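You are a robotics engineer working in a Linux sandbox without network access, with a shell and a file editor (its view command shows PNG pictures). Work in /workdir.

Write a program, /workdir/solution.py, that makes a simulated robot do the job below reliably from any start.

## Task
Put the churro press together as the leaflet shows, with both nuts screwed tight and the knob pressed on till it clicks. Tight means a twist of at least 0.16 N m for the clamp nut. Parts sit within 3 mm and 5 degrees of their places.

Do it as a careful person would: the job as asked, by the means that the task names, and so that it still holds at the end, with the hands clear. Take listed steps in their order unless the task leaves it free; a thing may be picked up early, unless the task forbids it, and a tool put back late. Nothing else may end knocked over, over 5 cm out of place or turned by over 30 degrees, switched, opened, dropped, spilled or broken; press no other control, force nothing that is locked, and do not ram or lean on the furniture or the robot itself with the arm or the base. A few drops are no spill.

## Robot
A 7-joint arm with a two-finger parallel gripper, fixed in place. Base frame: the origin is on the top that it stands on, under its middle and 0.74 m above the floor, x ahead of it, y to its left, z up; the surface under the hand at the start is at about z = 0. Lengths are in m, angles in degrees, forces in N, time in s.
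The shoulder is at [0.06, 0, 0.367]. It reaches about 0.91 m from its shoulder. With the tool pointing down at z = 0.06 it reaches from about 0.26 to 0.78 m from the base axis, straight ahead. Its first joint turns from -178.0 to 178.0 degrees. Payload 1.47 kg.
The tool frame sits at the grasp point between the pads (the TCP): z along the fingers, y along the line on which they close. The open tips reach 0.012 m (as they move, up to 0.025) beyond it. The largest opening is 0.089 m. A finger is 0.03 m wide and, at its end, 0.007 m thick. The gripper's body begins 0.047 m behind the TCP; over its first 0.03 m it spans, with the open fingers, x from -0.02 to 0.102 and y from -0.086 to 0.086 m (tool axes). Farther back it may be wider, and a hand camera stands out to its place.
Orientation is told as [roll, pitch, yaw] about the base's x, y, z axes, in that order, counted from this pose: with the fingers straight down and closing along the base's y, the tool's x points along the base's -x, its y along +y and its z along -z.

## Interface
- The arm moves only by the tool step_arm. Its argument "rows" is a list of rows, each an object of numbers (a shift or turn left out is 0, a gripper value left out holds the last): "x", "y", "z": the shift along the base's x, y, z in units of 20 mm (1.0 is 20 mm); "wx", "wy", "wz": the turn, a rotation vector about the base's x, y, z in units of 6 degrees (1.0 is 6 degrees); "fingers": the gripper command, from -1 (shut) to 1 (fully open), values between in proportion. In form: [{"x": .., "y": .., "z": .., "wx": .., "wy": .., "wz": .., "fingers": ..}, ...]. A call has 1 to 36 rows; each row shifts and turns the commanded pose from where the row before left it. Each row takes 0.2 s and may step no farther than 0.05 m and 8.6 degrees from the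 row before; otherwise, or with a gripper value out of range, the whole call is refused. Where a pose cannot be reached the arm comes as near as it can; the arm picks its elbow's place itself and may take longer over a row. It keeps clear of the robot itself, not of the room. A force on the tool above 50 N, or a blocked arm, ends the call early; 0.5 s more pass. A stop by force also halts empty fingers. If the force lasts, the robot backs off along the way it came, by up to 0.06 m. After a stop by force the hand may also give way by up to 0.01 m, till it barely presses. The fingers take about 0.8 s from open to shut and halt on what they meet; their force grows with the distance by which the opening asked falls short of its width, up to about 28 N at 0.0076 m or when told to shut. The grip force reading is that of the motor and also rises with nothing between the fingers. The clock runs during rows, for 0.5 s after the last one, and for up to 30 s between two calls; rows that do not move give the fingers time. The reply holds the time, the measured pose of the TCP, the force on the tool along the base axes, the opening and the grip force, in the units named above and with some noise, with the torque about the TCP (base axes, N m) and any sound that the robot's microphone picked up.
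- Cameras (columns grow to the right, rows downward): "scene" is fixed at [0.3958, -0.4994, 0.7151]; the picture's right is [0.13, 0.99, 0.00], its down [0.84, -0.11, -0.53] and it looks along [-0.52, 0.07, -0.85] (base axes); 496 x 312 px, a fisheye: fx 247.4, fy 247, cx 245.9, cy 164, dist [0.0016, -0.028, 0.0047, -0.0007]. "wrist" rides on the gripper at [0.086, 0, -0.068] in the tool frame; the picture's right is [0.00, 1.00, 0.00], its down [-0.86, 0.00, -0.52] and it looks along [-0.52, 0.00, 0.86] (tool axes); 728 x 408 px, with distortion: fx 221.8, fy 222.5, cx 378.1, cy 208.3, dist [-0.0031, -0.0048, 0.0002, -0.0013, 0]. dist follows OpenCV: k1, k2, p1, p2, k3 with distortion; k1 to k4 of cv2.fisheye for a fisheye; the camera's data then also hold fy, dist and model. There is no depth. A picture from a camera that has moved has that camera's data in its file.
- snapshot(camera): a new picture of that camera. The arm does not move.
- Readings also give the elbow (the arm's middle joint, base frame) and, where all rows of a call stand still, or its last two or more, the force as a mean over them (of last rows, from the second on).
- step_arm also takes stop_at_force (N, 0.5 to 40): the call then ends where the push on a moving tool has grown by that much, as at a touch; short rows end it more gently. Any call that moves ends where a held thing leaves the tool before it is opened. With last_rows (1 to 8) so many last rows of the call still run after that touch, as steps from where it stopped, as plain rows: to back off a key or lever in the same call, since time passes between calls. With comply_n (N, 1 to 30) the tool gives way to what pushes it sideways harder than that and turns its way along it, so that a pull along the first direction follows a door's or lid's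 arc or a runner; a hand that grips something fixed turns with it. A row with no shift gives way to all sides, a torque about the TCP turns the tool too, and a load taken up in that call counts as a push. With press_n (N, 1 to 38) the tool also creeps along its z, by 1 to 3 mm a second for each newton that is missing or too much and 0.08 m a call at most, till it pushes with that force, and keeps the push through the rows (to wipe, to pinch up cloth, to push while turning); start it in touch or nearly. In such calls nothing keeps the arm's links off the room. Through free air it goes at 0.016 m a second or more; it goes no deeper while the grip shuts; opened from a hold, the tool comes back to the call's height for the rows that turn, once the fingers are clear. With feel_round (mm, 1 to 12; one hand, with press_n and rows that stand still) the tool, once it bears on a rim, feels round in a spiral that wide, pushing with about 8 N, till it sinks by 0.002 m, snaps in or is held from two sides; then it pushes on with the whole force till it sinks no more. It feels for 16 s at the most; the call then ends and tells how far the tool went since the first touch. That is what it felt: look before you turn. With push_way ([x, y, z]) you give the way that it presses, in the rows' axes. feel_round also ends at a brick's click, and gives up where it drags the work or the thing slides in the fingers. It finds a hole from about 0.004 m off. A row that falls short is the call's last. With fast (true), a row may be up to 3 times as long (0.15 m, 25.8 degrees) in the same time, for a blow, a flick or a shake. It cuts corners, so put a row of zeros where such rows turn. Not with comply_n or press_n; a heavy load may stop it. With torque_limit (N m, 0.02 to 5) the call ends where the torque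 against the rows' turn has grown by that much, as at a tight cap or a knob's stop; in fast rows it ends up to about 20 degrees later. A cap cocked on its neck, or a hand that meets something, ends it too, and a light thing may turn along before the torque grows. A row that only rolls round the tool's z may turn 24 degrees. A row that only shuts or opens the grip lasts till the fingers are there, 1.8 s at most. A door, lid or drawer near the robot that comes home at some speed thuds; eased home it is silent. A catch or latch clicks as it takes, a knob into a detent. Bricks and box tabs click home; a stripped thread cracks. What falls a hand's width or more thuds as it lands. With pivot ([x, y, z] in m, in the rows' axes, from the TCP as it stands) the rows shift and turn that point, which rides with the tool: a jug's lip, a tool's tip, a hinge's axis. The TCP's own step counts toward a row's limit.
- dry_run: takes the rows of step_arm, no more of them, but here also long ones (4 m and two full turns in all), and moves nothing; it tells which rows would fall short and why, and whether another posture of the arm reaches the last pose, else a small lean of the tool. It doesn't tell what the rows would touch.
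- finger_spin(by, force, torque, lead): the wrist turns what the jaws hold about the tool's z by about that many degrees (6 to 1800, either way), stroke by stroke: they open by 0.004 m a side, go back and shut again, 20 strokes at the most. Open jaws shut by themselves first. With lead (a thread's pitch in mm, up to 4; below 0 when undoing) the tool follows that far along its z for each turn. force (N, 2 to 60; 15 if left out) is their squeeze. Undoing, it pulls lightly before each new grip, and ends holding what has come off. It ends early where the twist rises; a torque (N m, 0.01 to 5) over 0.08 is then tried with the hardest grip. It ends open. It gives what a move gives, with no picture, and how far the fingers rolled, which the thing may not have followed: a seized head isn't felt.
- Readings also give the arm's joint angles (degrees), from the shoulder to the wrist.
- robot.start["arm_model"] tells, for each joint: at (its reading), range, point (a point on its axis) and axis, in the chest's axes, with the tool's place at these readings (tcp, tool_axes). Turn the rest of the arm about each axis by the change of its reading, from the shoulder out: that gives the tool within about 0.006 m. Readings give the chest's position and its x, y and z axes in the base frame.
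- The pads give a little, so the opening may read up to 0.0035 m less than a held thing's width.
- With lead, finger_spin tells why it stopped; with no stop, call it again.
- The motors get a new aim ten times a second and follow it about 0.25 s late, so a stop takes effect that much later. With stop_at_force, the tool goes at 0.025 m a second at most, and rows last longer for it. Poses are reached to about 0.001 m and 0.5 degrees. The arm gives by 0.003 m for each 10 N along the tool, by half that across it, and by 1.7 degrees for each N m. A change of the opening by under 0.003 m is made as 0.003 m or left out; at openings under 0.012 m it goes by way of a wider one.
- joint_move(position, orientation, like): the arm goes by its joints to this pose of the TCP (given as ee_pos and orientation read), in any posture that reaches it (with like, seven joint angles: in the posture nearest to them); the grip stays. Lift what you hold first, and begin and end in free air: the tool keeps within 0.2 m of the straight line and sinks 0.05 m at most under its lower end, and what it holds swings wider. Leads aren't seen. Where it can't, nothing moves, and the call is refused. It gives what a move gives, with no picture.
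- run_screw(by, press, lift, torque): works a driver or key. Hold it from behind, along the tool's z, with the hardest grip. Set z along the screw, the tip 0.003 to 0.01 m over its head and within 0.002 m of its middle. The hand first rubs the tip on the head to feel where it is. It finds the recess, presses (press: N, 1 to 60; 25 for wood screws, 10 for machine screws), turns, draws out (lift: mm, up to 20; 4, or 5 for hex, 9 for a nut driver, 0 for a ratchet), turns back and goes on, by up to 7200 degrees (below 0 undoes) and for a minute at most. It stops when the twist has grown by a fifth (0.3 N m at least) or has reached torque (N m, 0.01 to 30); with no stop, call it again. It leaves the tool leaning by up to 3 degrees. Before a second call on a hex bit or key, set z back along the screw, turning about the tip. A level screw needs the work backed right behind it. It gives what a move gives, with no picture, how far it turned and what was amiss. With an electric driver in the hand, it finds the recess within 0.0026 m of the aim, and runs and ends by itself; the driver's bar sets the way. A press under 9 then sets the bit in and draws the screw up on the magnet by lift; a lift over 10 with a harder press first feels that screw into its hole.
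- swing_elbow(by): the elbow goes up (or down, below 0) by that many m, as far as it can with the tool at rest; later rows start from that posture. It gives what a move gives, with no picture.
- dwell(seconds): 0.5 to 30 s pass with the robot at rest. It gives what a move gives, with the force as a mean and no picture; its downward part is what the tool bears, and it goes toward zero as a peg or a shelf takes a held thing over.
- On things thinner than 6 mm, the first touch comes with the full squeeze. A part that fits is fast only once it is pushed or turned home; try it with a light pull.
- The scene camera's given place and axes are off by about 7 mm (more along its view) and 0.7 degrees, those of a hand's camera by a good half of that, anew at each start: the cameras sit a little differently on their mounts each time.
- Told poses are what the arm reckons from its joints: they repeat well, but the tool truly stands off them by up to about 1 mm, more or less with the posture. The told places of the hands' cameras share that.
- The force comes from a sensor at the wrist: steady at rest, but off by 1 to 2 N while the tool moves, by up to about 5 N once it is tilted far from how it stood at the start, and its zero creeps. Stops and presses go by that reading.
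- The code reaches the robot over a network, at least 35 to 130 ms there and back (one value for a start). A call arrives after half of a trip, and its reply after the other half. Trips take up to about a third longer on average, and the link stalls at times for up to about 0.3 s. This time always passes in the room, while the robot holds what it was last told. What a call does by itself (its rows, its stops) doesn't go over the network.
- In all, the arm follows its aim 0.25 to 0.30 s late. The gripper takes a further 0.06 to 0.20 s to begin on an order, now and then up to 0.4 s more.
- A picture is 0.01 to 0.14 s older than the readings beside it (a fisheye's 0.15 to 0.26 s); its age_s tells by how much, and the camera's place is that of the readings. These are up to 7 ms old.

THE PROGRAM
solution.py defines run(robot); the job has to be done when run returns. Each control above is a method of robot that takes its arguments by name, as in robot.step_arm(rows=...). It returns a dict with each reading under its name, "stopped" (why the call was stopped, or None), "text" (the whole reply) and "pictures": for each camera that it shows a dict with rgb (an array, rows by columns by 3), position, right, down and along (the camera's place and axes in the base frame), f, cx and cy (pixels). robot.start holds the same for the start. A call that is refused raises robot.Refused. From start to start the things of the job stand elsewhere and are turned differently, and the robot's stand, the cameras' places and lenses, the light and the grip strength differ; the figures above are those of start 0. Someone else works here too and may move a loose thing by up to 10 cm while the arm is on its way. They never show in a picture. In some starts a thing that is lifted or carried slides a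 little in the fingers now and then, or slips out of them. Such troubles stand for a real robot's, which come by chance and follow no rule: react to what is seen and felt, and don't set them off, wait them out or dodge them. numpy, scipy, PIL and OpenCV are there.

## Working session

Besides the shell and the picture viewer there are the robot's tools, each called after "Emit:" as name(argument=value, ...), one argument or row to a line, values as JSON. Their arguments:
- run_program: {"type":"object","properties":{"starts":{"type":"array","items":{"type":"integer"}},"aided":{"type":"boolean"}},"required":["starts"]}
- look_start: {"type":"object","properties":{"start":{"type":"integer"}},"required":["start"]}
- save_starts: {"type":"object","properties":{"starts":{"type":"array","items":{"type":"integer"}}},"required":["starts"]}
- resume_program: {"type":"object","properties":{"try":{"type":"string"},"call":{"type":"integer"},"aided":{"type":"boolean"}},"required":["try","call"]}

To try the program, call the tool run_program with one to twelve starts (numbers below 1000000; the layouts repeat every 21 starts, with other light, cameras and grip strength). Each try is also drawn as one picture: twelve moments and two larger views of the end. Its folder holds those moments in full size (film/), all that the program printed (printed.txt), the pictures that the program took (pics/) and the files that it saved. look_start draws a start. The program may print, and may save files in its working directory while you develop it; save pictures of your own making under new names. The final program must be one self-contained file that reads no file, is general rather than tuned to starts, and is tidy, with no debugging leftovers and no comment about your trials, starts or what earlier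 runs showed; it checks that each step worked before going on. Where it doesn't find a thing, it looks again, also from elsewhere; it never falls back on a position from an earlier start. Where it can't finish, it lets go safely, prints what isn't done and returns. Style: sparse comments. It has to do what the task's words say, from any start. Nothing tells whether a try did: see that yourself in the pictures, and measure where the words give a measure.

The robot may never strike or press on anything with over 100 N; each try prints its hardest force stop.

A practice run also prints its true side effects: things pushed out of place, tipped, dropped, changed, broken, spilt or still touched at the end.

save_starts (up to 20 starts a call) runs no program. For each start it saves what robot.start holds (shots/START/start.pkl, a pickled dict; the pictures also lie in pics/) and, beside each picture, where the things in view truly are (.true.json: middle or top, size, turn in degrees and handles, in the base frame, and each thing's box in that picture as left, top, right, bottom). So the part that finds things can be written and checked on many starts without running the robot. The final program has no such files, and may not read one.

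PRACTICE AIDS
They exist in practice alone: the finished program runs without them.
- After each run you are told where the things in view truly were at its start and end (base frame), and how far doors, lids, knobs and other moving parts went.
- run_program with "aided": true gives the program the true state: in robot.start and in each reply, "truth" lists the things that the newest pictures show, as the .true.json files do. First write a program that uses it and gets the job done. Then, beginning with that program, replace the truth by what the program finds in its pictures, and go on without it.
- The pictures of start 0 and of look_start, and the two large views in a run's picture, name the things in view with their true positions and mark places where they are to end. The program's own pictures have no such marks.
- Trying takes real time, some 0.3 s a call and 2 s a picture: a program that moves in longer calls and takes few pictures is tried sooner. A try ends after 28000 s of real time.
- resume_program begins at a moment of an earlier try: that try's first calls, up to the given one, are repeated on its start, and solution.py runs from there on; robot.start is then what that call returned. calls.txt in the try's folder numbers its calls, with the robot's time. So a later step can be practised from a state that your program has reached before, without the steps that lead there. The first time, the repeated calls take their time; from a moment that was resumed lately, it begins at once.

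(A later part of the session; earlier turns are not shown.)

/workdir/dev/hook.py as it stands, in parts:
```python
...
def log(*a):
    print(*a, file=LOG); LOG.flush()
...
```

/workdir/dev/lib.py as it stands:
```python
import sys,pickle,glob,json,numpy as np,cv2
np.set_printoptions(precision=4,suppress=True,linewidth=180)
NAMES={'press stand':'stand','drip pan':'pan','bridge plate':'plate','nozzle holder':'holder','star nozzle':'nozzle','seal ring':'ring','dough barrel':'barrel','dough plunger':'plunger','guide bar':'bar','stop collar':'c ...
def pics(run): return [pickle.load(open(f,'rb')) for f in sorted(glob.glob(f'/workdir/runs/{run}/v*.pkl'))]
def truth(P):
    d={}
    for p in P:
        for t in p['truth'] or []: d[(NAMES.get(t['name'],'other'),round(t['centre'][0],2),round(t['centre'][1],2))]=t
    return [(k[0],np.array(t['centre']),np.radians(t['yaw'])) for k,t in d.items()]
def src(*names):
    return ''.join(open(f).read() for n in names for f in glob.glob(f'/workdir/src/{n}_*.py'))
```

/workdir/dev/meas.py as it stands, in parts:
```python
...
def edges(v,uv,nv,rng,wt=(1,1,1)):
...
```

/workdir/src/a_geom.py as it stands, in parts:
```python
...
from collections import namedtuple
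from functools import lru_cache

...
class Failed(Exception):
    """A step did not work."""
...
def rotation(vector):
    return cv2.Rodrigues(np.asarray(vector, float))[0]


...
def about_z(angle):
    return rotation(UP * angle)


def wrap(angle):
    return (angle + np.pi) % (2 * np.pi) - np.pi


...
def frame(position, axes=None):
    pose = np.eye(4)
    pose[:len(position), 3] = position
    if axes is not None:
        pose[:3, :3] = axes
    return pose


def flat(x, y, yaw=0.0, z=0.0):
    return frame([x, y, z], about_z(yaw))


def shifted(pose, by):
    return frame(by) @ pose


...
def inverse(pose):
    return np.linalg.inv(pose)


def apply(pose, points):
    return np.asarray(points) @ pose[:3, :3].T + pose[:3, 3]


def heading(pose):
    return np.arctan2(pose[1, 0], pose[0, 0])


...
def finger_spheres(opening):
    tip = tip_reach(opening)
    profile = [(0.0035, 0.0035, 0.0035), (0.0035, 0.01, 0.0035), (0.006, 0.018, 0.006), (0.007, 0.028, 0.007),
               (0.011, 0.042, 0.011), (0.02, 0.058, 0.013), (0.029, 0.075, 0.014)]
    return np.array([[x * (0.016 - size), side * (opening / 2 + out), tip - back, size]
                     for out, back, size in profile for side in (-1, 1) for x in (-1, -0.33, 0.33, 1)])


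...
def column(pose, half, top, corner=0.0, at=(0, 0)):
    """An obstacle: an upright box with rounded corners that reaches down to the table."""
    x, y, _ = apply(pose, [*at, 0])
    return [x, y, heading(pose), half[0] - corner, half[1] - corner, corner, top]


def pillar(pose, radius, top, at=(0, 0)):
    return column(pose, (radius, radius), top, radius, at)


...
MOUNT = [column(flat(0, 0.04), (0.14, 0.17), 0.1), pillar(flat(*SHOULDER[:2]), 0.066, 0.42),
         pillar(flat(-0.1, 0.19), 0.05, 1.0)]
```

View /workdir/dev/w0.png

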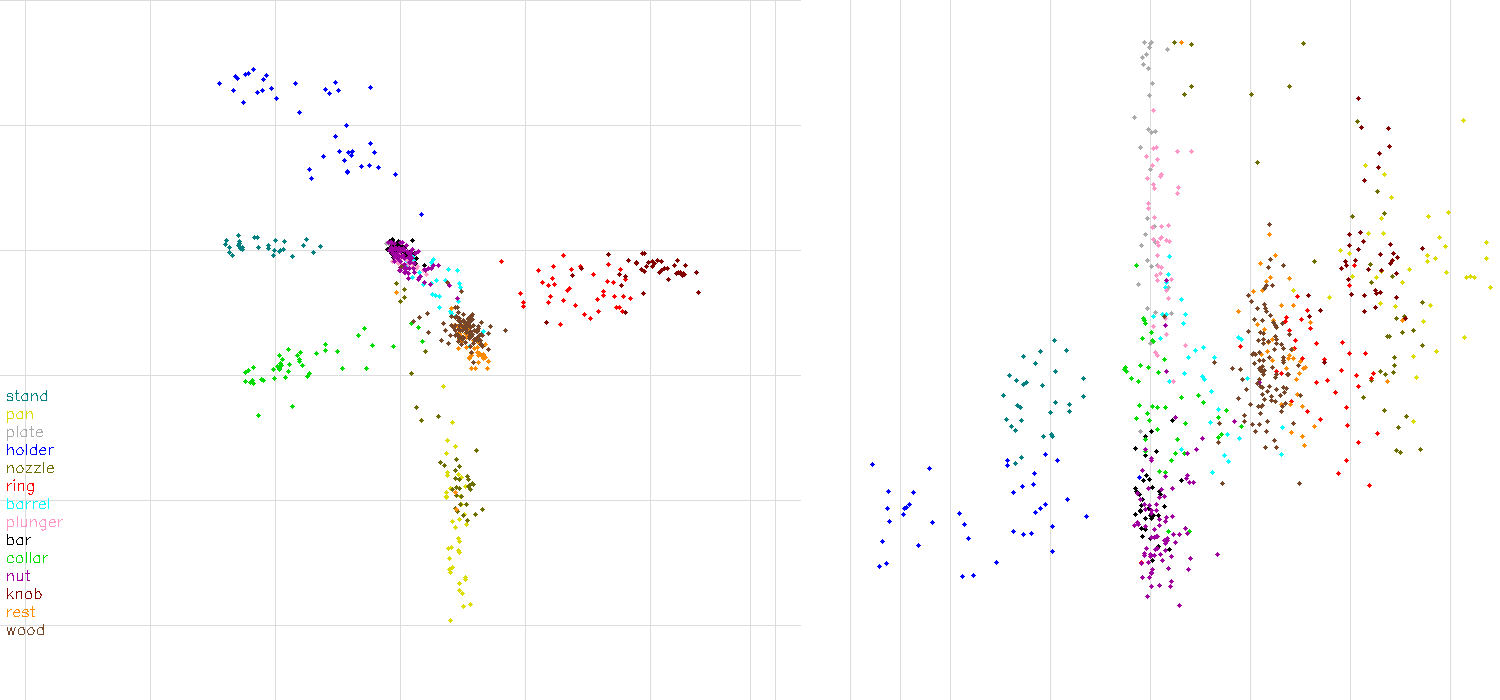

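```bash
cd /workdir/src && cat > c_parts.py <<'E'

# ---------------------------------------------------------------- the parts
# Each has its origin under its middle and x along its length.

ALL, NEAR, FAR = 0, 1, -1


def edge(half, corner, z, side=ALL, at=0.0):
    """Points, outward normals and visible side of a level outline."""
    rows = []
    inner = np.array(half) - corner
    for quarter, sign in enumerate(([1, 1], [-1, 1], [-1, -1], [1, -1])):
        start = quarter * np.pi / 2
        count = int(np.clip(corner / 0.0018, 4, 14))
        for angle in start + (np.arange(count) + 0.5) / count * np.pi / 2:
            normal = np.array([np.cos(angle), np.sin(angle)])
            rows.append([*inner * sign + corner * normal, z, *normal, 0, side])
        normal, length = np.array([np.cos(start), np.sin(start)]), inner[1 - quarter % 2]
        for s in np.linspace(-length, length, int(length / 0.0025)):
            rows.append([*normal * half + s * normal[::-1], z, *normal, 0, side])
    return np.array(rows) + [at, 0, 0, 0, 0, 0, 0]


def circle(radius, z, side=ALL, at=0.0):
    return edge((radius, radius), radius, z, side, at)


POST, POST_TOP, POST_SHOULDER, BASE_TOP = 0.078, 0.245, 0.076, 0.016
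POSTS = (-POST, POST)
Part = namedtuple('Part', 'half corner height colour level hole edges')


def disc(radius, height, colour, level, hole, edges):
    return Part((radius, radius), radius, height, colour, level, hole, np.vstack(edges))


def slab(half, corner, height, colour, hole, edges):
    outline = [edge(half, corner, height), edge(half, corner, 0, NEAR)]
    return Part(half, corner, height, colour, height / 2, hole, np.vstack(outline + edges))


PARTS = {
    'stand': Part((0.11, 0.065), 0.0127, BASE_TOP, 'teal', 0.01, 0, np.vstack(
        [edge((0.11, 0.065), 0.0127, BASE_TOP, FAR)] + [circle(0.009, POST_SHOULDER, ALL, x) for x in POSTS]
        + [circle(0.0031, POST_TOP, FAR, x) for x in POSTS])),
    'pan': slab((0.045, 0.028), 0.008, 0.018, 'yellow', 0, []),
    'plate': slab((0.094, 0.027), 0.009, 0.012, 'pale', 0.0187,
                  [circle(0.0187, 0.012)] + [circle(0.0049, 0.012, ALL, x) for x in POSTS]),
    'bar': slab((0.094, 0.018), 0.008, 0.014, 'dark', 0,
                [circle(0.0058, 0.014)] + [circle(0.005, 0.014, ALL, x) for x in POSTS]),
    'holder': disc(0.0295, 0.044, 'blue', 0.03, 0, [circle(0.0295, 0.044), circle(0.0295, 0.0145, NEAR)]),
    'nozzle': disc(0.025, 0.037, 'yellow', 0.035, 0,
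                   [circle(0.025, 0.037), circle(0.025, 0.029, NEAR), circle(0.011, 0.037)]),
    'knob': disc(0.024, 0.034, 'red', 0.025, 0, [circle(0.024, 0.03, FAR), circle(0.024, 0.018, NEAR)]),
    'ring': disc(0.025, 0.008, 'red', 0.004, 0.017,
                 [circle(0.025, 0.008), circle(0.025, 0, NEAR), circle(0.018, 0.008)]),
    'collar': disc(0.014, 0.012, 'green', 0.006, 0,
                   [circle(0.014, 0.012), circle(0.014, 0, NEAR), circle(0.0055, 0.012)]),
    'barrel': disc(0.0255, 0.11, 'bright line', 0.11, 0.0215, [circle(0.0255, 0.11), circle(0.0225, 0.11)]),
    'plunger': disc(0.0215, 0.016, 'pale', 0.01, 0, [circle(0.0215, 0.016), circle(0.0215, 0, NEAR)]),
    'rest': disc(0.019, 0.032, 'bright line', 0.032, 0.012, [circle(0.019, 0.032), circle(0.012, 0.032)]),
    'nut': disc(0.0155, 0.015, 'dark', 0.008, 0,
                [circle(0.0155, 0.015), circle(0.0155, 0, NEAR), circle(0.004, 0.015)]),
    'leaflet': slab((0.21, 0.015), 0.001, 0.0, 'pale', 0, []),
}
ROD_RADIUS, ROD_TOP = 0.0045, 0.152


def kind(name):
    return name.split()[-1]

E
cat > d_vision.py <<'E'

# ---------------------------------------------------------------- seeing

HUES = {'wood': (0.27, -0.32), 'grey': (0.0, 0.0), 'teal': (-0.45, 0.02), 'blue': (-0.25, 0.5),
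        'green': (-0.35, -0.42), 'red': (0.7, -0.14), 'yellow': (0.2, -0.8)}  # log(R/G), log(B/G)
CELL = 0.002


class Camera:
    """The wrist camera's true seat, as a correction of the told one."""

    def __init__(self):
        self.error = np.eye(4)


class View:
    def __init__(self, picture, hand, opening, camera):
        self.hand, self.opening, self.camera = hand, opening, camera
        self.lens = np.array([[picture['f'], 0, picture['cx']], [0, picture['fy'], picture['cy']], [0, 0, 1]])
        axes = Rotation.from_matrix(np.array([picture[k] for k in ('right', 'down', 'along')]).T)
        self.told = frame(picture['position'], axes.as_matrix())
        self.size = picture['rgb'].shape[1::-1]
        maps = cv2.initUndistortRectifyMap(self.lens, np.array(picture['dist'], float), None, self.lens,
                                           self.size, cv2.CV_32FC1)
        self.rgb = cv2.remap(np.asarray(picture['rgb'], np.uint8), *maps, cv2.INTER_CUBIC,
                             borderMode=cv2.BORDER_REPLICATE)
        self.open_view = np.zeros(self.size[::-1], np.uint8)
        self.open_view[3:-32, 3:-3] = 1
        fingers = finger_spheres(round(opening, 3))
        for side in (-1, 1):
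            for section in range(6):
                spheres = fingers[fingers[:, 1] * side > 0][4 * section:4 * section + 8]
                self.hide(apply(hand, box_points(spheres)))

    @property
    def pose(self):
        return self.told @ self.camera.error

    def project(self, points, pose=None):
        pose = self.pose if pose is None else pose
        local = (points - pose[:3, 3]) @ pose[:3, :3] @ self.lens.T
        return local[..., :2] / np.maximum(local[..., 2:], 0.01)

    def hide(self, points, mask=None):
        """Marks the hull of these points as not to be looked at."""
        hull = cv2.convexHull(self.project(points).clip(-9000, 9000).astype(np.int32))
        cv2.fillConvexPoly(self.open_view if mask is None else mask, hull, 0)

    def shows(self, pixels):
        x, y = np.moveaxis(pixels.round().clip(0, np.array(self.size) - 1).astype(int), -1, 0)
        return self.open_view[y, x] > 0

    @cached_property
    def lab(self):
        return cv2.cvtColor(self.rgb.astype(np.float32) / 255, cv2.COLOR_RGB2Lab)

    @cached_property
    def colours(self):
        """For each colour a map of where it shows."""
        rgb = np.log(cv2.GaussianBlur(self.rgb.astype(np.float32), (0, 0), 0.7) + 8)
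        red, blue = rgb[..., 0] - rgb[..., 1], rgb[..., 2] - rgb[..., 1]
        nearest = np.argmin([(red - r) ** 2 + (blue - b) ** 2 for r, b in HUES.values()], axis=0)
        maps = {name: nearest == i for i, name in enumerate(HUES)}
        wood = (maps['wood'] & (self.open_view > 0)).astype(np.float32)
        light = rgb[..., 1]
        around = cv2.blur(light * wood, (81, 81)) + 0.01 * (light * wood).sum() / (wood.sum() + 1)
        light = light - around / (cv2.blur(wood, (81, 81)) + 0.01)
        maps['dark'], maps['pale'] = maps['grey'] & (light < 0.1), maps['grey'] & (light > 0.1)
        maps['yellow'] |= (self.rgb[..., 1] > 235) & (blue < -0.06)
        maps['bright line'] = (cv2.morphologyEx(rgb[..., 2], cv2.MORPH_TOPHAT, np.ones((9, 9))) / 0.5).clip(0, 1)
        return {name: (255 * m).astype(np.uint8) for name, m in maps.items()}


def box_points(spheres):
    corners = np.array([[x, y, z] for x in (-1, 1) for y in (-1, 1) for z in (-1, 1)])
    return (spheres[:, None, :3] + corners * spheres[:, None, 3:]).reshape(-1, 3)


class Map:
    """A square of the table seen from straight above, put together from views."""

    def __init__(self, views, middle, reach, blind=()):
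        self.views, self.count = views, int(2 * reach / CELL)
        self.corner = np.array(middle[:2]) - reach
        self.grid = self.corner + CELL * np.dstack(np.meshgrid(*[np.arange(self.count)] * 2))
        self.masks = [view.open_view.copy() for view in views]
        for view, mask in zip(views, self.masks):
            for points in blind:
                if (((points - view.pose[:3, 3]) @ view.pose[:3, 2]) > 0.02).all():
                    view.hide(points, mask)

    def layer(self, colour, level):
        """How much of the colour lies at that height, and by how many views each cell is seen."""
        total, seen = np.zeros((2, self.count, self.count), np.float32)
        plane = np.array([[CELL, 0, self.corner[0]], [0, CELL, self.corner[1]], [0, 0, level], [0, 0, 1]])
        for view, mask in zip(self.views, self.masks):
            pose = view.pose
            warp = view.lens @ (inverse(pose) @ plane)[:3]
            both = cv2.warpPerspective(np.dstack([view.colours[colour] * mask, 255 * mask]), warp,
                                       (self.count, self.count), flags=cv2.INTER_LINEAR | cv2.WARP_INVERSE_MAP)
            ahead = (self.grid - pose[:2, 3]) @ pose[:2, 2] + (level - pose[2, 3]) * pose[2, 2] > 0
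            steep = np.hypot(*np.moveaxis(self.grid - pose[:2, 3], -1, 0)) < 1.6 * (pose[2, 3] - level)
            weight = (ahead & steep) / np.float32(255)
            total += both[..., 0] * weight
            seen += both[..., 1] * weight
        return total / np.maximum(seen, 0.01), seen

    def find(self, name, allowed=None):
        """The best match of the part's colour and shape: its score, up to 1, and its pose."""
        part = PARTS[kind(name)]
        colour, seen = self.layer(part.colour, part.level)
        seen = seen.clip(0, 1)
        span = int((np.hypot(*part.half) + 0.012) / CELL)
        offsets = CELL * np.dstack(np.meshgrid(*[np.arange(-span, span + 1)] * 2))
        free = 1 if allowed is None else allowed(self.grid)
        best = (0.0, flat(*self.corner))
        for yaw in np.radians(np.arange(0, 180, 4) if part.half[0] > part.half[1] else [0]):
            depth = outside(offsets, column(flat(0, 0, yaw), part.half, 0, part.corner))
            if part.hole:
                depth = np.maximum(depth, part.hole - np.hypot(offsets[..., 0], offsets[..., 1]))
            inner, outer = np.float32(depth < 0), np.float32((depth > 0.001) & (depth < 0.01))
            inner, outer = inner / inner.sum(), outer / outer.sum()
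            score = free * cv2.filter2D((colour - 0.5) * seen, -1, inner - outer, borderType=cv2.BORDER_CONSTANT)
            cell = np.unravel_index(score.argmax(), score.shape)
            if score[cell] > best[0]:
                best = (float(score[cell]), flat(*self.grid[cell], yaw))
        return best


def outside(points, obstacle):
    """Signed level distance of points from an obstacle."""
    x, y, yaw, half_x, half_y, corner, _ = obstacle
    local = abs((points - [x, y]) @ about_z(yaw)[:2, :2]) - [half_x, half_y]
    return np.linalg.norm(local.clip(0), axis=-1) + local.max(axis=-1).clip(None, 0) - corner


def twist(values):
    return frame(values[:3], rotation(values[3:6]))


def trace(view, edges, pose):
    """The model's visible edge points, their pixels and their normals in the picture."""
    points, normals = apply(pose, edges[:, :3]), edges[:, 3:6] @ pose[:3, :3].T
    pixels = view.project(points)
    along = view.project(points + 1e-4 * np.cross(pose[:3, 2], normals)) - pixels
    across = along[:, ::-1] * [1, -1] / (np.linalg.norm(along, axis=1, keepdims=True) + 1e-12)
    facing = ((view.pose[:3, 3] - points) * normals).sum(axis=1)
    keep = (facing * edges[:, 6] >= 0) & view.shows(pixels)
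    return edges[keep, :3], pixels[keep], across[keep]


def sample(image, pixels):
    pixels = pixels.astype(np.float32)
    return cv2.remap(image, pixels[..., 0], pixels[..., 1], cv2.INTER_CUBIC, borderMode=cv2.BORDER_REPLICATE)


def nearest_edges(view, pixels, across, reach):
    """How far along each normal the picture has an edge, and how strong that is."""
    steps = np.arange(-reach - 2, reach + 2.01, 0.25)
    lines = pixels[:, None] + across[:, None] * steps[:, None]
    along = (across[:, ::-1] * [1, -1])[:, None]
    profile = np.mean([sample(view.lab, lines + side * along) for side in (-0.8, 0, 0.8)], axis=0)
    slope = 4 * np.linalg.norm(gaussian_filter1d(profile, 2, axis=1, order=1), axis=2)
    before, middle, after = slope[:, :-2], slope[:, 1:-1], slope[:, 2:]
    peaks = (middle >= before) & (middle > after) & (abs(steps[1:-1]) <= reach)
    best = np.arange(len(pixels)), (peaks * middle * np.exp(-(steps[1:-1] / reach) ** 2)).argmax(axis=1)
    fine = 0.125 * (before - after)[best] / np.minimum((before - 2 * middle + after)[best], -1e-9)
    return steps[1:-1][best[1]] + fine * peaks[best], (middle * peaks)[best]


def slide_to_edges(view, edges, pose, shifts):
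    """Of the pose shifted in these ways, the one that lies on the strongest edges."""
    points, _, across = trace(view, edges, pose)
    if len(points) < 8:
        return pose
    pixels = view.project(apply(pose, points) + shifts[:, None])
    step = sample(view.lab, pixels + 0.7 * across) - sample(view.lab, pixels - 0.7 * across)
    strength = np.sqrt(np.linalg.norm(step, axis=-1)).mean(axis=1)
    return shifted(pose, shifts[strength.argmax()])


def level_shifts(reach, step=0.0008):
    line = np.arange(-reach, reach + 1e-6, step)
    return np.array([[x, y, 0] for x in line for y in line])


def fit(views, edges, pose, spread, basis=None, reaches=(3, 2, 1.5), seat_spread=None):
    """Lays the model's edges on those in the views, moving it within the spread of each axis of the basis.

    With seat_spread the camera's seat is corrected too. Returns the pose and the share of edges that match.
    """
    camera = views[0].camera
    basis = pose if basis is None else basis
    local, seat = inverse(basis) @ pose, camera.error
    spread = np.r_[spread, np.zeros(6) if seat_spread is None else seat_spread]
    free = np.flatnonzero(spread)

    def unpack(x):
        values = np.zeros(12)
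        values[free] = x * spread[free]
        return basis @ twist(values[:6]) @ local, seat @ twist(values[6:])

    def misses(x):
        model, error = unpack(x)
        return np.concatenate([((view.project(apply(model, points), view.told @ error) - found) * across).sum(axis=1)
                               for view, points, found, across in matches] + [0.3 * x])

    x = np.zeros(len(free))
    for reach in reaches:
        matches, tried = [], 0
        for view in views:
            points, pixels, across = trace(view, edges, pose)
            if len(points):
                offset, strength = nearest_edges(view, pixels, across, reach)
                good = strength > 1.5
                matches.append((view, points[good], (pixels + across * offset[:, None])[good], across[good]))
                tried += len(points)
        if tried < 12:
            return pose, 0.0
        x = least_squares(misses, x, loss='cauchy', f_scale=reach / 4, max_nfev=12).x
        pose, camera.error = unpack(x)
    return pose, (abs(misses(x)[:-len(x)]) < 0.7).sum() / tried

E
sed -i 's/^from functools import lru_cache/from functools import cached_property, lru_cache/' a_geom.py
cd /workdir; cat >> dev/lib.py <<'E'
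def views_of(P,G,cam=None):
    cam=cam or G['Camera'](); V=[]
    for p in P:
        s=p['state']; R=G['Rotation'].from_euler('xyz',s['orientation'],degrees=True).as_matrix()@np.diag([-1,1,-1])
        V.append(G['View'](p,G['frame'](s['ee_pos'],R),s['opening'],cam))
    return V
E
cat > dev/t1.py <<'E'
from lib import *
import time
exec(src('a','b','c','d'))
T=[]
for s in (2,7):
    P=pics(f'009_start{s}'); V=views_of(P,globals())
    v=V[2]; im=v.rgb[...,::-1].copy(); im[v.open_view==0]//=3
    lab=np.zeros_like(im)
    for n,c in dict(wood=(40,70,120),dark=(60,60,60),pale=(255,255,255),teal=(128,128,0),blue=(255,0,0),green=(0,255,0),red=(0,0,255),yellow=(0,255,255)).items(): lab[v.colours[n]>0]=c
    M=Map(V,(.45,0),.45); b=np.hstack([M.layer('bright line',z)[0] for z in (.11,.032)]); b=cv2.resize((b*255).astype(np.uint8),(728,364)); b=np.dstack([np.pad(b,((0,44),(0,0)))]*3)
    T.append(np.vstack([im,lab,b]))
cv2.imwrite('/workdir/dev/w0.png',np.hstack(T))
E
cd dev; python3 t1.py
```

```text
(no output)
```

View /workdir/dev/w0.png

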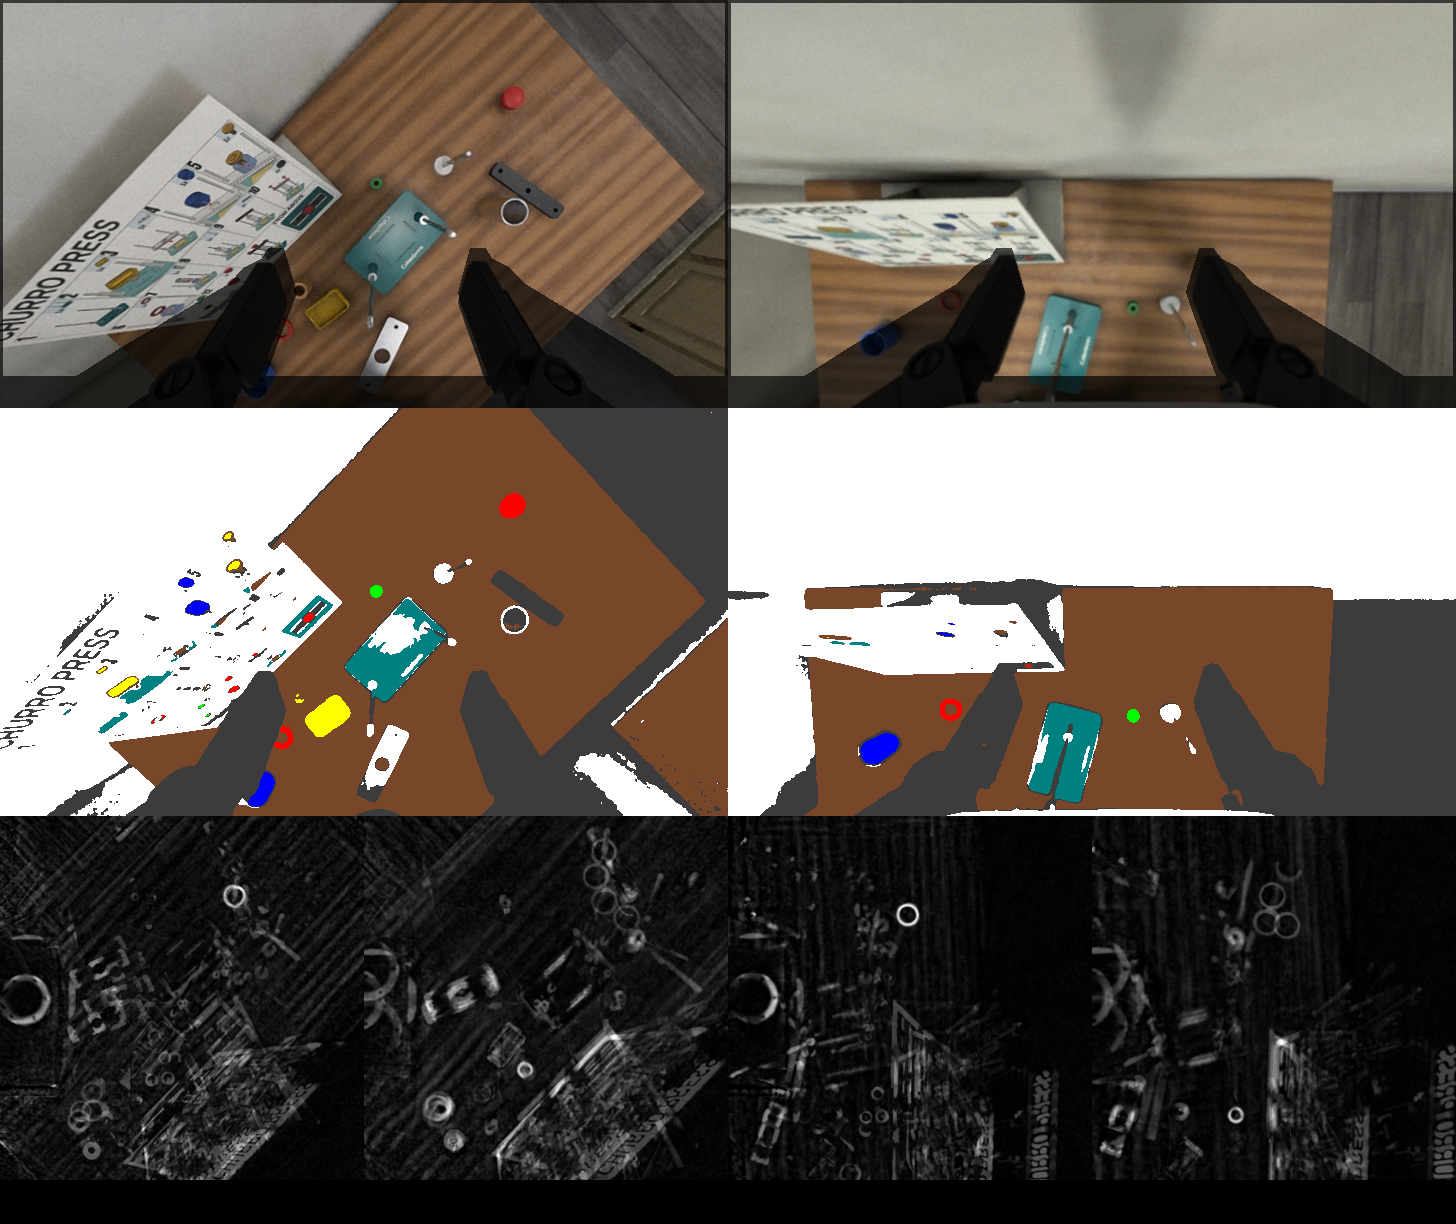

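```bash
cd /workdir/src && sed -i "s/'teal': (-0.45, 0.02)/'teal': (-0.26, 0.02)/; s/'blue': (-0.25, 0.5)/'blue': (-0.2, 0.42)/" d_vision.py && sed -i "s/0.009, 0.012, 'pale', 0.0187/0.009, 0.012, 'grey', 0.0187/" c_parts.py && cat > e_table.py <<'E'

# ---------------------------------------------------------------- what lies where

LOOSE = ['pan', 'bar', 'plate', 'holder', 'nozzle', 'knob', 'ring', 'collar', 'barrel', 'plunger',
         'first nut', 'second nut']
LEAFLET_DEPTH, LEAFLET_TOP, LEAFLET_LEAN = 0.193, 0.265, 0.14
SURE = {'barrel': 0.2, 'rest': 0.12}  # thin rims give low scores
MOUNT_CORNERS = np.array([[x, y, z] for x in (-0.14, 0.14) for y in (-0.13, 0.21) for z in (0.07, 0.1)])


def sure(name):
    return SURE.get(name, 0.42)


def columns_of(name, pose):
    part = PARTS[kind(name)]
    if name == 'leaflet':
        return [column(pose, (0.21, (LEAFLET_DEPTH - back) / 2), LEAFLET_TOP * min(1, (back + 0.02) / LEAFLET_LEAN),
                       at=(0, (LEAFLET_DEPTH + back) / 2)) for back in np.arange(0, LEAFLET_LEAN, 0.02)]
    columns = [column(pose, part.half, pose[2, 3] + part.height, part.corner)]
    if name == 'stand':
        columns += [pillar(pose, radius, top, (x, 0)) for x in POSTS
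                    for radius, top in ((0.01, POST_SHOULDER), (0.004, POST_TOP))]
    if name == 'plunger':
        columns.append(pillar(pose, ROD_RADIUS, pose[2, 3] + ROD_TOP))
    return columns


class Table:
    """The table top, the wall behind it and the things that stand on it."""

    def __init__(self):
        self.top = None
        self.wall = []
        self.things = {}
        self.fitted = {}

    def obstacles(self, but=None):
        columns = MOUNT + self.wall
        for name, pose in {**self.things, **self.fitted}.items():
            if name != but:
                columns = columns + columns_of(name, pose)
        return columns

    def map(self, views, middle, reach):
        blind = [MOUNT_CORNERS]
        if 'leaflet' in self.things:
            corners = [[x, y, z] for x in (-0.215, 0.215)
                       for y, z in ((-0.004, 0), (LEAFLET_DEPTH, 0), (LEAFLET_LEAN - 0.01, LEAFLET_TOP + 0.005))]
            blind.append(apply(self.things['leaflet'], corners))
        return Map(views, middle, reach, blind)

    def room_for(self, name):
        """Tells for points whether the part's middle could be there."""
        def allowed(points):
            free = outside(points, self.top) < -0.01
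            for other, pose in self.things.items():
                if other != name and {name, other} != {'rest', 'nozzle'}:
                    free &= outside(points, columns_of(other, pose)[0]) > 0.6 * PARTS[kind(name)].half[1]
            for foot in (pillar(flat(0, 0), 0.125, 0), column(flat(0, 0.04), (0.12, 0.15), 0)):
                free &= outside(points, foot) > 0.01
            return free
        return allowed

    def find_room(self, views):
        whole = Map(views, (0.45, 0), 0.95)
        wood, seen = whole.layer('wood', 0)
        wood = cv2.morphologyEx(np.uint8(wood > 0.55), cv2.MORPH_OPEN, np.ones((11, 11)))
        _, labels, stats, _ = cv2.connectedComponentsWithStats(wood)
        if len(stats) < 2:
            raise Failed('the table is not in view')
        points = whole.grid[labels == 1 + stats[1:, cv2.CC_STAT_AREA].argmax()]
        middle, size, degrees = cv2.minAreaRect(np.float32(points))
        top = flat(*middle, np.radians(degrees))
        self.top = column(top, np.array(size) / 2, 0)

        # The leaflet leans at one side of the table, with the wall behind it.
        pale = whole.layer('pale', 0)[0] * (outside(whole.grid, self.top) < -0.02)
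        patch = cv2.blur(np.float32(pale), (61, 61))
        spot = apply(inverse(top), [*whole.grid[np.unravel_index(patch.argmax(), patch.shape)], 0])
        across = int(size[1] < size[0])
        back = top @ flat(0, 0, across * np.pi / 2 + (spot[across] < 0) * np.pi) @ flat(size[across] / 2, 0, -np.pi / 2)
        self.wall = [column(back, (2, 0.5), 2, at=(0, 0.495))]
        along = np.linspace(-0.2, 0.2, 41)
        probes = np.array([[x, y, 0] for y in (0.008, -0.008) for x in along]
                          + [[x, 0.006, 0] for x in np.r_[0.225:0.29:0.01, -0.225:-0.29:-0.01]])
        signs = np.r_[np.ones(41), -np.ones(len(probes) - 41)]
        contrast = np.float32(pale - whole.layer('wood', 0)[0])
        spot_x = apply(inverse(back) @ top, spot)[0]
        choices = [back @ flat(spot_x + x, y - LEAFLET_DEPTH, turn) for x in np.arange(-0.15, 0.15, 0.005)
                   for y in np.arange(-0.06, 0.03, 0.005) for turn in np.radians(np.arange(-4, 4.1, 2))]
        cells = (np.array([apply(pose, probes)[:, :2] for pose in choices]) - whole.corner) / CELL
        self.things['leaflet'] = choices[(sample(contrast, cells) @ signs).argmax()]

    def find(self, views, names, middle=(0.42, 0), reach=0.85):
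        """Looks for these things afresh; gives the names of those that it did not find."""
        area, missing = self.map(views, middle, reach), []
        for name in names:
            self.things.pop(name, None)
        for name in names:
            score, pose = area.find(name, self.room_for(name))
            if score > sure(name):
                self.things[name] = pose
            else:
                missing.append(name)
        return missing

E
cd ../dev; cat > t2.py <<'E'
from lib import *
import time
exec(src('a','b','c','d','e'))
old=Map.find; SC={}
def f(self,name,allowed=None):
    r=old(self,name,allowed); SC[name]=r[0]; return r
Map.find=f
for run in sys.argv[1:]:
    t=time.time(); P=pics(run)[:8]; V=views_of(P,globals()); T=truth(P); W=Table(); W.find_room(V)
    miss=W.find(V,['stand']+LOOSE[:-2]+['rest']+LOOSE[-2:]); out=[]
    for n,pose in W.things.items():
        c=[x for x in T if x[0]==kind(n)]
        if not c: out.append(n+'?'); continue
        p=apply(pose,[0,.0965,0]) if n=='leaflet' else pose[:3,3]
        b=min(c,key=lambda x:np.linalg.norm(x[1][:2]-p[:2])); e=np.linalg.norm(b[1][:2]-p[:2])*1e3
        out.append(f"{n[:4]} {e:.0f}"+(f"/{np.degrees(wrap(2*(heading(pose)-b[2])))/2:.0f}" if n in('stand','pan','plate','bar','leaflet') else '')+f" ({SC.get(n,0):.2f})")
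    print(run,np.round(W.top[3:5],3),miss,[round(SC[m],2) for m in miss],' '.join(out),f'{time.time()-t:.0f}s')
E
python3 t2.py 009_start{0..9}
```

```text
009_start0 [0.613 0.404] [] [] leaf 6/-1 (0.00) stan 4/-1 (0.80) pan 4/-2 (0.66) bar 4/0 (0.75) plat 6/0 (0.69) hold 4 (0.59) nozz 5 (0.57) knob 2 (0.64) ring 4 (0.59) coll 3 (0.69) barr 5 (0.82) plun 3 (0.69) rest 5 (0.32) firs 3 (0.72) seco 5 (0.72) 13s
009_start1 [0.624 0.407] [] [] leaf 19/-2 (0.00) stan 2/1 (0.84) pan 6/0 (0.55) bar 3/1 (0.86) plat 4/0 (0.63) hold 11 (0.51) nozz 3 (0.79) knob 3 (0.75) ring 2 (0.67) coll 3 (0.87) barr 3 (0.52) plun 4 (0.80) rest 4 (0.40) firs 3 (0.87) seco 6 (0.83) 13s
009_start2 [0.407 0.625] [] [] leaf 9/-1 (0.00) stan 4/2 (0.74) pan 1/1 (0.63) bar 3/1 (0.73) plat 4/1 (0.64) hold 1 (0.54) nozz 5 (0.74) knob 5 (0.63) ring 3 (0.71) coll 5 (0.73) barr 3 (0.45) plun 3 (0.67) rest 4 (0.44) firs 3 (0.76) seco 5 (0.74) 13s
009_start3 [0.624 0.407] [] [] leaf 16/1 (0.00) stan 2/-1 (0.81) pan 17/-90 (0.52) bar 4/2 (0.83) plat 5/-1 (0.61) hold 5 (0.48) nozz 5 (0.56) knob 4 (0.76) ring 4 (0.76) coll 4 (0.81) barr 3 (0.55) plun 4 (0.79) rest 4 (0.57) firs 3 (0.82) seco 2 (0.79) 13s
009_start4 [0.407 0.621] [] [] leaf 38/0 (0.00) stan 4/-2 (0.75) pan 6/1 (0.59) bar 3/-1 (0.61) plat 2/-2 (0.54) hold 5 (0.54) nozz 3 (0.77) knob 2 (0.67) ring 4 (0.77) coll 3 (0.71) barr 4 (0.44) plun 6 (0.58) rest 2 (0.22) firs 3 (0.71) seco 2 (0.60) 13s
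009_start5 [0.411 0.637] [] [] leaf 9/0 (0.00) stan 5/2 (0.72) pan 7/0 (0.56) bar 11/-1 (0.77) plat 4/0 (0.73) hold 5 (0.49) nozz 6 (0.65) knob 5 (0.67) ring 5 (0.62) coll 8 (0.70) barr 5 (0.47) plun 5 (0.71) rest 5 (0.41) firs 5 (0.71) seco 6 (0.71) 14s
009_start6 [0.405 0.62 ] [] [] leaf 10/0 (0.00) stan 4/0 (0.84) pan 4/-1 (0.57) bar 4/-1 (0.70) plat 8/1 (0.49) hold 3 (0.57) nozz 3 (0.81) knob 2 (0.77) ring 4 (0.75) coll 3 (0.82) barr 2 (0.66) plun 4 (0.78) rest 4 (0.59) firs 4 (0.83) seco 3 (0.80) 14s
009_start7 [0.621 0.405] [] [] leaf 7/1 (0.00) stan 2/-1 (0.82) pan 3/-1 (0.72) bar 5/-1 (0.78) plat 4/0 (0.69) hold 3 (0.57) nozz 3 (0.85) knob 2 (0.85) ring 2 (0.84) coll 2 (0.80) barr 0 (0.67) plun 2 (0.78) rest 2 (0.51) firs 1 (0.85) seco 4 (0.83) 14s
009_start8 [0.609 0.402] [] [] leaf 5/-0 (0.00) stan 2/1 (0.84) pan 1/-2 (0.56) bar 2/2 (0.80) plat 1/1 (0.77) hold 1 (0.60) nozz 2 (0.77) knob 2 (0.73) ring 1 (0.65) coll 3 (0.82) barr 6 (0.33) plun 2 (0.84) rest 1 (0.34) firs 2 (0.83) seco 2 (0.74) 13s
009_start9 [0.408 0.624] [] [] leaf 10/-1 (0.00) stan 4/0 (0.78) pan 3/-1 (0.62) bar 3/0 (0.83) plat 5/2 (0.61) hold 1 (0.55) nozz 4 (0.72) knob 4 (0.67) ring 4 (0.73) coll 3 (0.74) barr 4 (0.58) plun 3 (0.67) rest 4 (0.48) firs 5 (0.75) seco 5 (0.71) 13s
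```

```bash
cd /workdir/src && python3 - <<'E'
s=open('d_vision.py').read()
a=s.index("        self.masks = [view.open_view.copy()"); b=s.index("        for view, mask in zip(views, self.masks):")
s=s[:a]+"        self.masks = [view.open_view * view.steep for view in views]\n"+s[b:]
a=s.index("        total, seen = np.zeros((2, self.count"); b=s.index("    def find(self, name, allowed=None):")
s=s[:a]+'''        sums = np.zeros((self.count, self.count, 2), np.float32)
        plane = np.array([[CELL, 0, self.corner[0]], [0, CELL, self.corner[1]], [0, 0, level], [0, 0, 1]])
        for view, mask in zip(self.views, self.masks):
            sums += cv2.warpPerspective(np.dstack([view.colours[colour] * mask, 255 * mask]),
                                        view.lens @ (inverse(view.pose) @ plane)[:3], (self.count, self.count),
                                        flags=cv2.INTER_LINEAR | cv2.WARP_INVERSE_MAP)
        return sums[..., 0] / np.maximum(sums[..., 1], 1), sums[..., 1] / 255

'''+s[b:]
s=s.replace('''    @cached_property
    def lab(self):''','''    @cached_property
    def steep(self):
        """Where the picture looks down steeply enough to tell places on the table."""
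        pixels = np.dstack(np.meshgrid(np.arange(self.size[0]), np.arange(self.size[1]), [1]))
        rays = pixels @ (self.told[:3, :3] @ inverse(self.lens)).T
        return rays[..., 2] < -0.53 * np.linalg.norm(rays, axis=2)

    @cached_property
    def lab(self):''')
open('d_vision.py','w').write(s)
E
cd ../dev; cat > t3.py <<'E'
from lib import *
exec(src('a','b','c','d','e'))
T=[]
for run,idx in (('009_start3',(1,2,3)),('009_start4',(0,1,2))):
    P=pics(run); V=views_of(P,globals()); W=Table(); W.find_room(V); tr=truth(P)
    L=[x for x in tr if x[0]=='leaflet'][0]; Lp=flat(*L[1][:2],L[2])@flat(0,-.0965)
    for i in idx if run[-1]=='3' else (4,3,7):
        v=V[i]; im=v.rgb[...,::-1].copy(); im[v.colours['yellow']>0]=(0,255,255)
        for pose,c in ((Lp,(0,255,0)),(W.things['leaflet'],(0,0,255))):
            q=v.project(apply(pose,[[-.21,0,0],[.21,0,0],[.21,.135,.265],[-.21,.135,.265]])); cv2.polylines(im,[q.round().astype(np.int32)],True,c,1)
        T.append(im)
cv2.imwrite('/workdir/dev/w0.png',np.hstack([np.vstack(T[:3]),np.vstack(T[3:])]))
E
python3 t3.py
```

```text
(no output)
```

View /workdir/dev/w0.png

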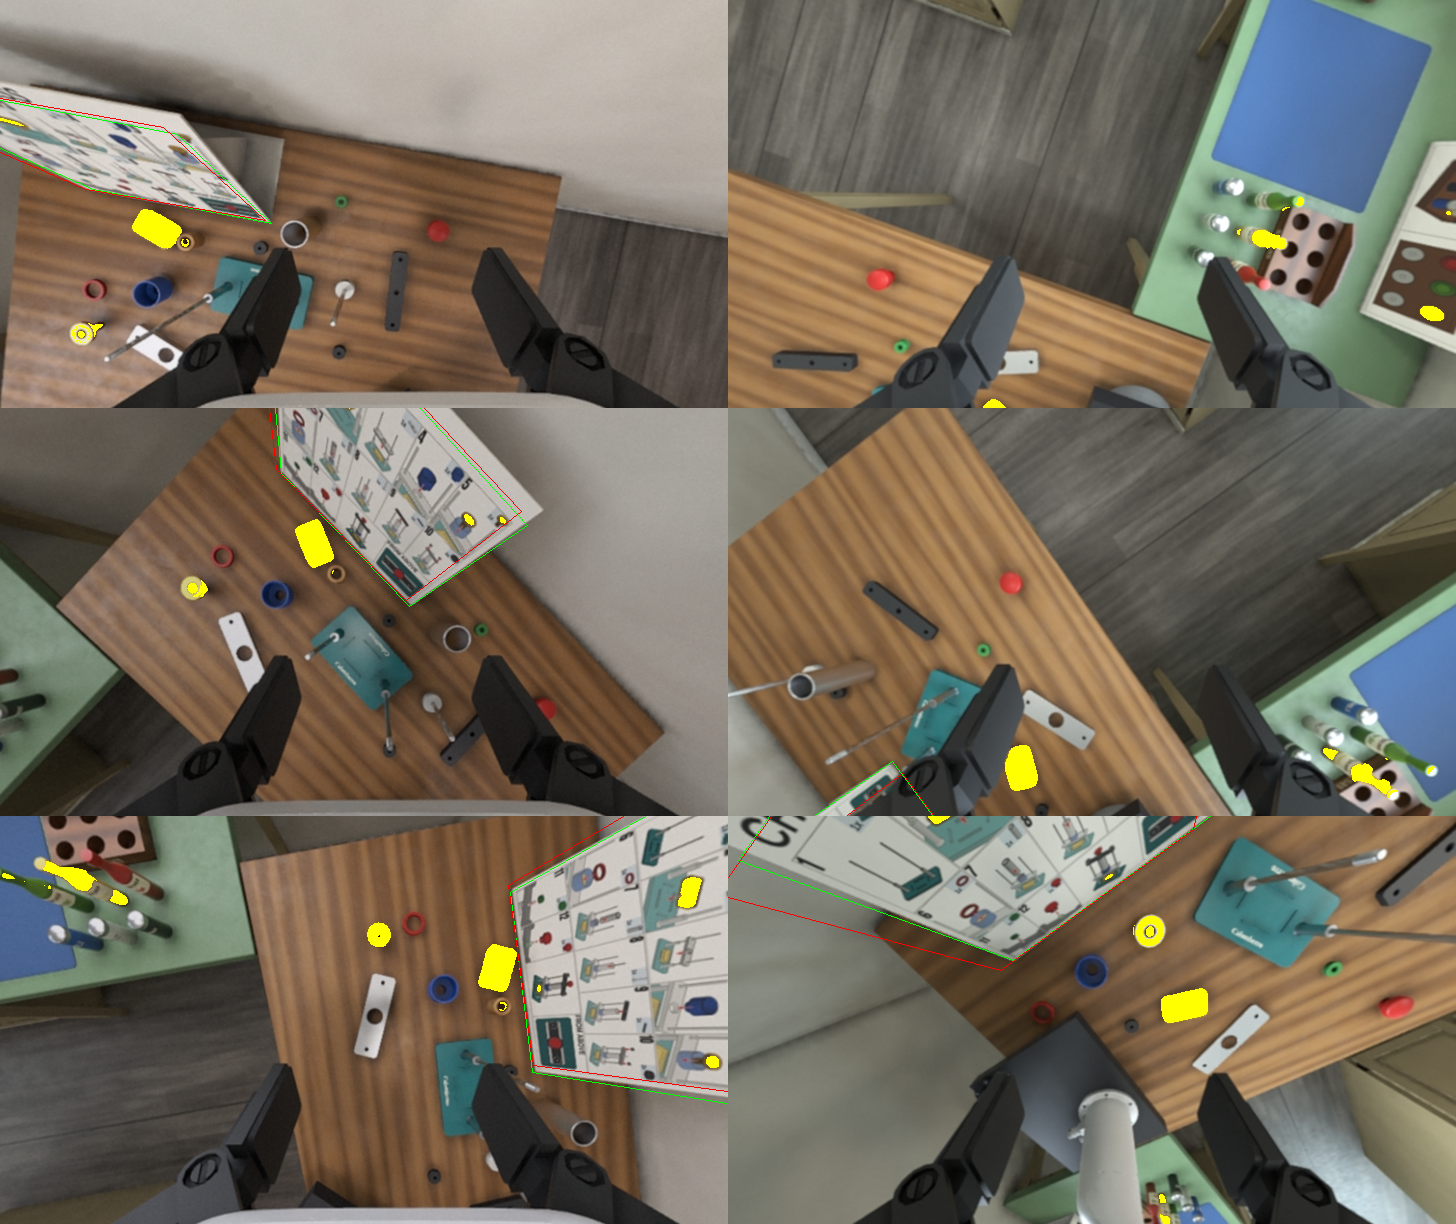

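```bash
cd /workdir/src && python3 - <<'E'
s=open('d_vision.py').read()
s=s.replace("'yellow': (0.2, -0.8)","'yellow': (0.2, -0.92)").replace("(depth > 0.001) & (depth < 0.01)","(depth > 0.003) & (depth < 0.014)").replace("+ 0.012) / CELL","+ 0.014) / CELL")
open('d_vision.py','w').write(s)
s=open('e_table.py').read()
s=s.replace("0.193, 0.265, 0.14","0.193, 0.265, 0.15").replace("contrast = np.float32(pale - whole.layer('wood', 0)[0])","contrast = 0.5 - share")
s=s.replace("""        wood, seen = whole.layer('wood', 0)
        wood = cv2.morphologyEx(np.uint8(wood > 0.55)""","""        share = whole.layer('wood', 0)[0]
        wood = cv2.morphologyEx(np.uint8(share > 0.55)""").replace("np.linspace(-0.2, 0.2, 41)","np.linspace(-0.206, 0.206, 41)").replace("np.r_[0.225:0.29:0.01, -0.225:-0.29:-0.01]","np.r_[0.215:0.28:0.01, -0.215:-0.28:-0.01]").replace("(LEAFLET_LEAN - 0.01, LEAFLET_TOP + 0.005)","(LEAFLET_LEAN, LEAFLET_TOP + 0.008)")
open('e_table.py','w').write(s)
E
cd ../dev; python3 t2.py 009_start{0..9}
```

```text
009_start0 [0.613 0.404] [] [] leaf 6/-1 (0.00) stan 4/-1 (0.86) pan 5/-2 (0.86) bar 4/0 (0.84) plat 4/0 (0.85) hold 4 (0.73) nozz 5 (0.66) knob 4 (0.76) ring 4 (0.74) coll 4 (0.79) barr 5 (0.87) plun 3 (0.86) rest 5 (0.38) firs 3 (0.74) seco 5 (0.74) 12s
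009_start1 [0.624 0.407] [] [] leaf 23/0 (0.00) stan 2/1 (0.91) pan 4/0 (0.73) bar 3/1 (0.94) plat 4/0 (0.74) hold 6 (0.65) nozz 1 (0.88) knob 3 (0.88) ring 2 (0.83) coll 3 (0.96) barr 3 (0.59) plun 4 (0.89) rest 4 (0.45) firs 3 (0.88) seco 6 (0.87) 12s
009_start2 [0.407 0.625] [] [] leaf 8/1 (0.00) stan 4/2 (0.82) pan 4/1 (0.80) bar 5/1 (0.83) plat 4/1 (0.77) hold 3 (0.67) nozz 5 (0.84) knob 5 (0.81) ring 3 (0.84) coll 5 (0.82) barr 3 (0.52) plun 6 (0.77) rest 4 (0.50) firs 3 (0.81) seco 5 (0.79) 12s
009_start3 [0.624 0.407] [] [] leaf 11/1 (0.00) stan 2/-1 (0.89) pan 5/2 (0.77) bar 4/2 (0.92) plat 5/-1 (0.78) hold 5 (0.62) nozz 3 (0.58) knob 4 (0.91) ring 5 (0.92) coll 4 (0.90) barr 3 (0.65) plun 4 (0.91) rest 4 (0.64) firs 3 (0.85) seco 2 (0.81) 12s
009_start4 [0.407 0.621] [] [] leaf 38/0 (0.00) stan 4/-2 (0.86) pan 4/1 (0.81) bar 6/-1 (0.71) plat 3/-2 (0.70) hold 4 (0.70) nozz 3 (0.88) knob 3 (0.81) ring 4 (0.93) coll 3 (0.84) barr 4 (0.53) plun 6 (0.70) rest 3 (0.30) firs 3 (0.77) seco 4 (0.67) 12s
009_start5 [0.411 0.637] [] [] leaf 9/0 (0.00) stan 5/2 (0.82) pan 6/0 (0.78) bar 11/-1 (0.82) plat 4/0 (0.85) hold 5 (0.64) nozz 6 (0.75) knob 5 (0.81) ring 5 (0.76) coll 8 (0.81) barr 5 (0.56) plun 6 (0.82) rest 5 (0.48) firs 6 (0.73) seco 5 (0.72) 12s
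009_start6 [0.405 0.62 ] [] [] leaf 10/0 (0.00) stan 2/0 (0.92) pan 3/-1 (0.80) bar 4/-1 (0.82) plat 8/1 (0.69) hold 3 (0.66) nozz 3 (0.90) knob 2 (0.91) ring 4 (0.89) coll 1 (0.92) barr 2 (0.76) plun 4 (0.88) rest 4 (0.62) firs 4 (0.90) seco 3 (0.86) 11s
009_start7 [0.621 0.405] [] [] leaf 7/1 (0.00) stan 3/-1 (0.91) pan 3/-1 (0.92) bar 5/-1 (0.86) plat 4/0 (0.87) hold 3 (0.68) nozz 2 (0.94) knob 2 (0.97) ring 2 (0.93) coll 2 (0.92) barr 0 (0.76) plun 2 (0.89) rest 2 (0.55) firs 3 (0.89) seco 4 (0.88) 11s
009_start8 [0.609 0.402] [] [] leaf 5/-0 (0.00) stan 2/1 (0.90) pan 1/-2 (0.73) bar 2/2 (0.88) plat 1/1 (0.90) hold 1 (0.71) nozz 4 (0.84) knob 4 (0.82) ring 1 (0.76) coll 3 (0.92) barr 6 (0.40) plun 2 (0.95) rest 1 (0.42) firs 2 (0.85) seco 2 (0.77) 11s
009_start9 [0.408 0.624] [] [] leaf 13/1 (0.00) stan 4/0 (0.87) pan 3/3 (0.81) bar 3/0 (0.94) plat 5/2 (0.77) hold 3 (0.69) nozz 6 (0.86) knob 4 (0.83) ring 4 (0.86) coll 3 (0.86) barr 4 (0.66) plun 3 (0.84) rest 4 (0.53) firs 5 (0.82) seco 6 (0.78) 11s
```

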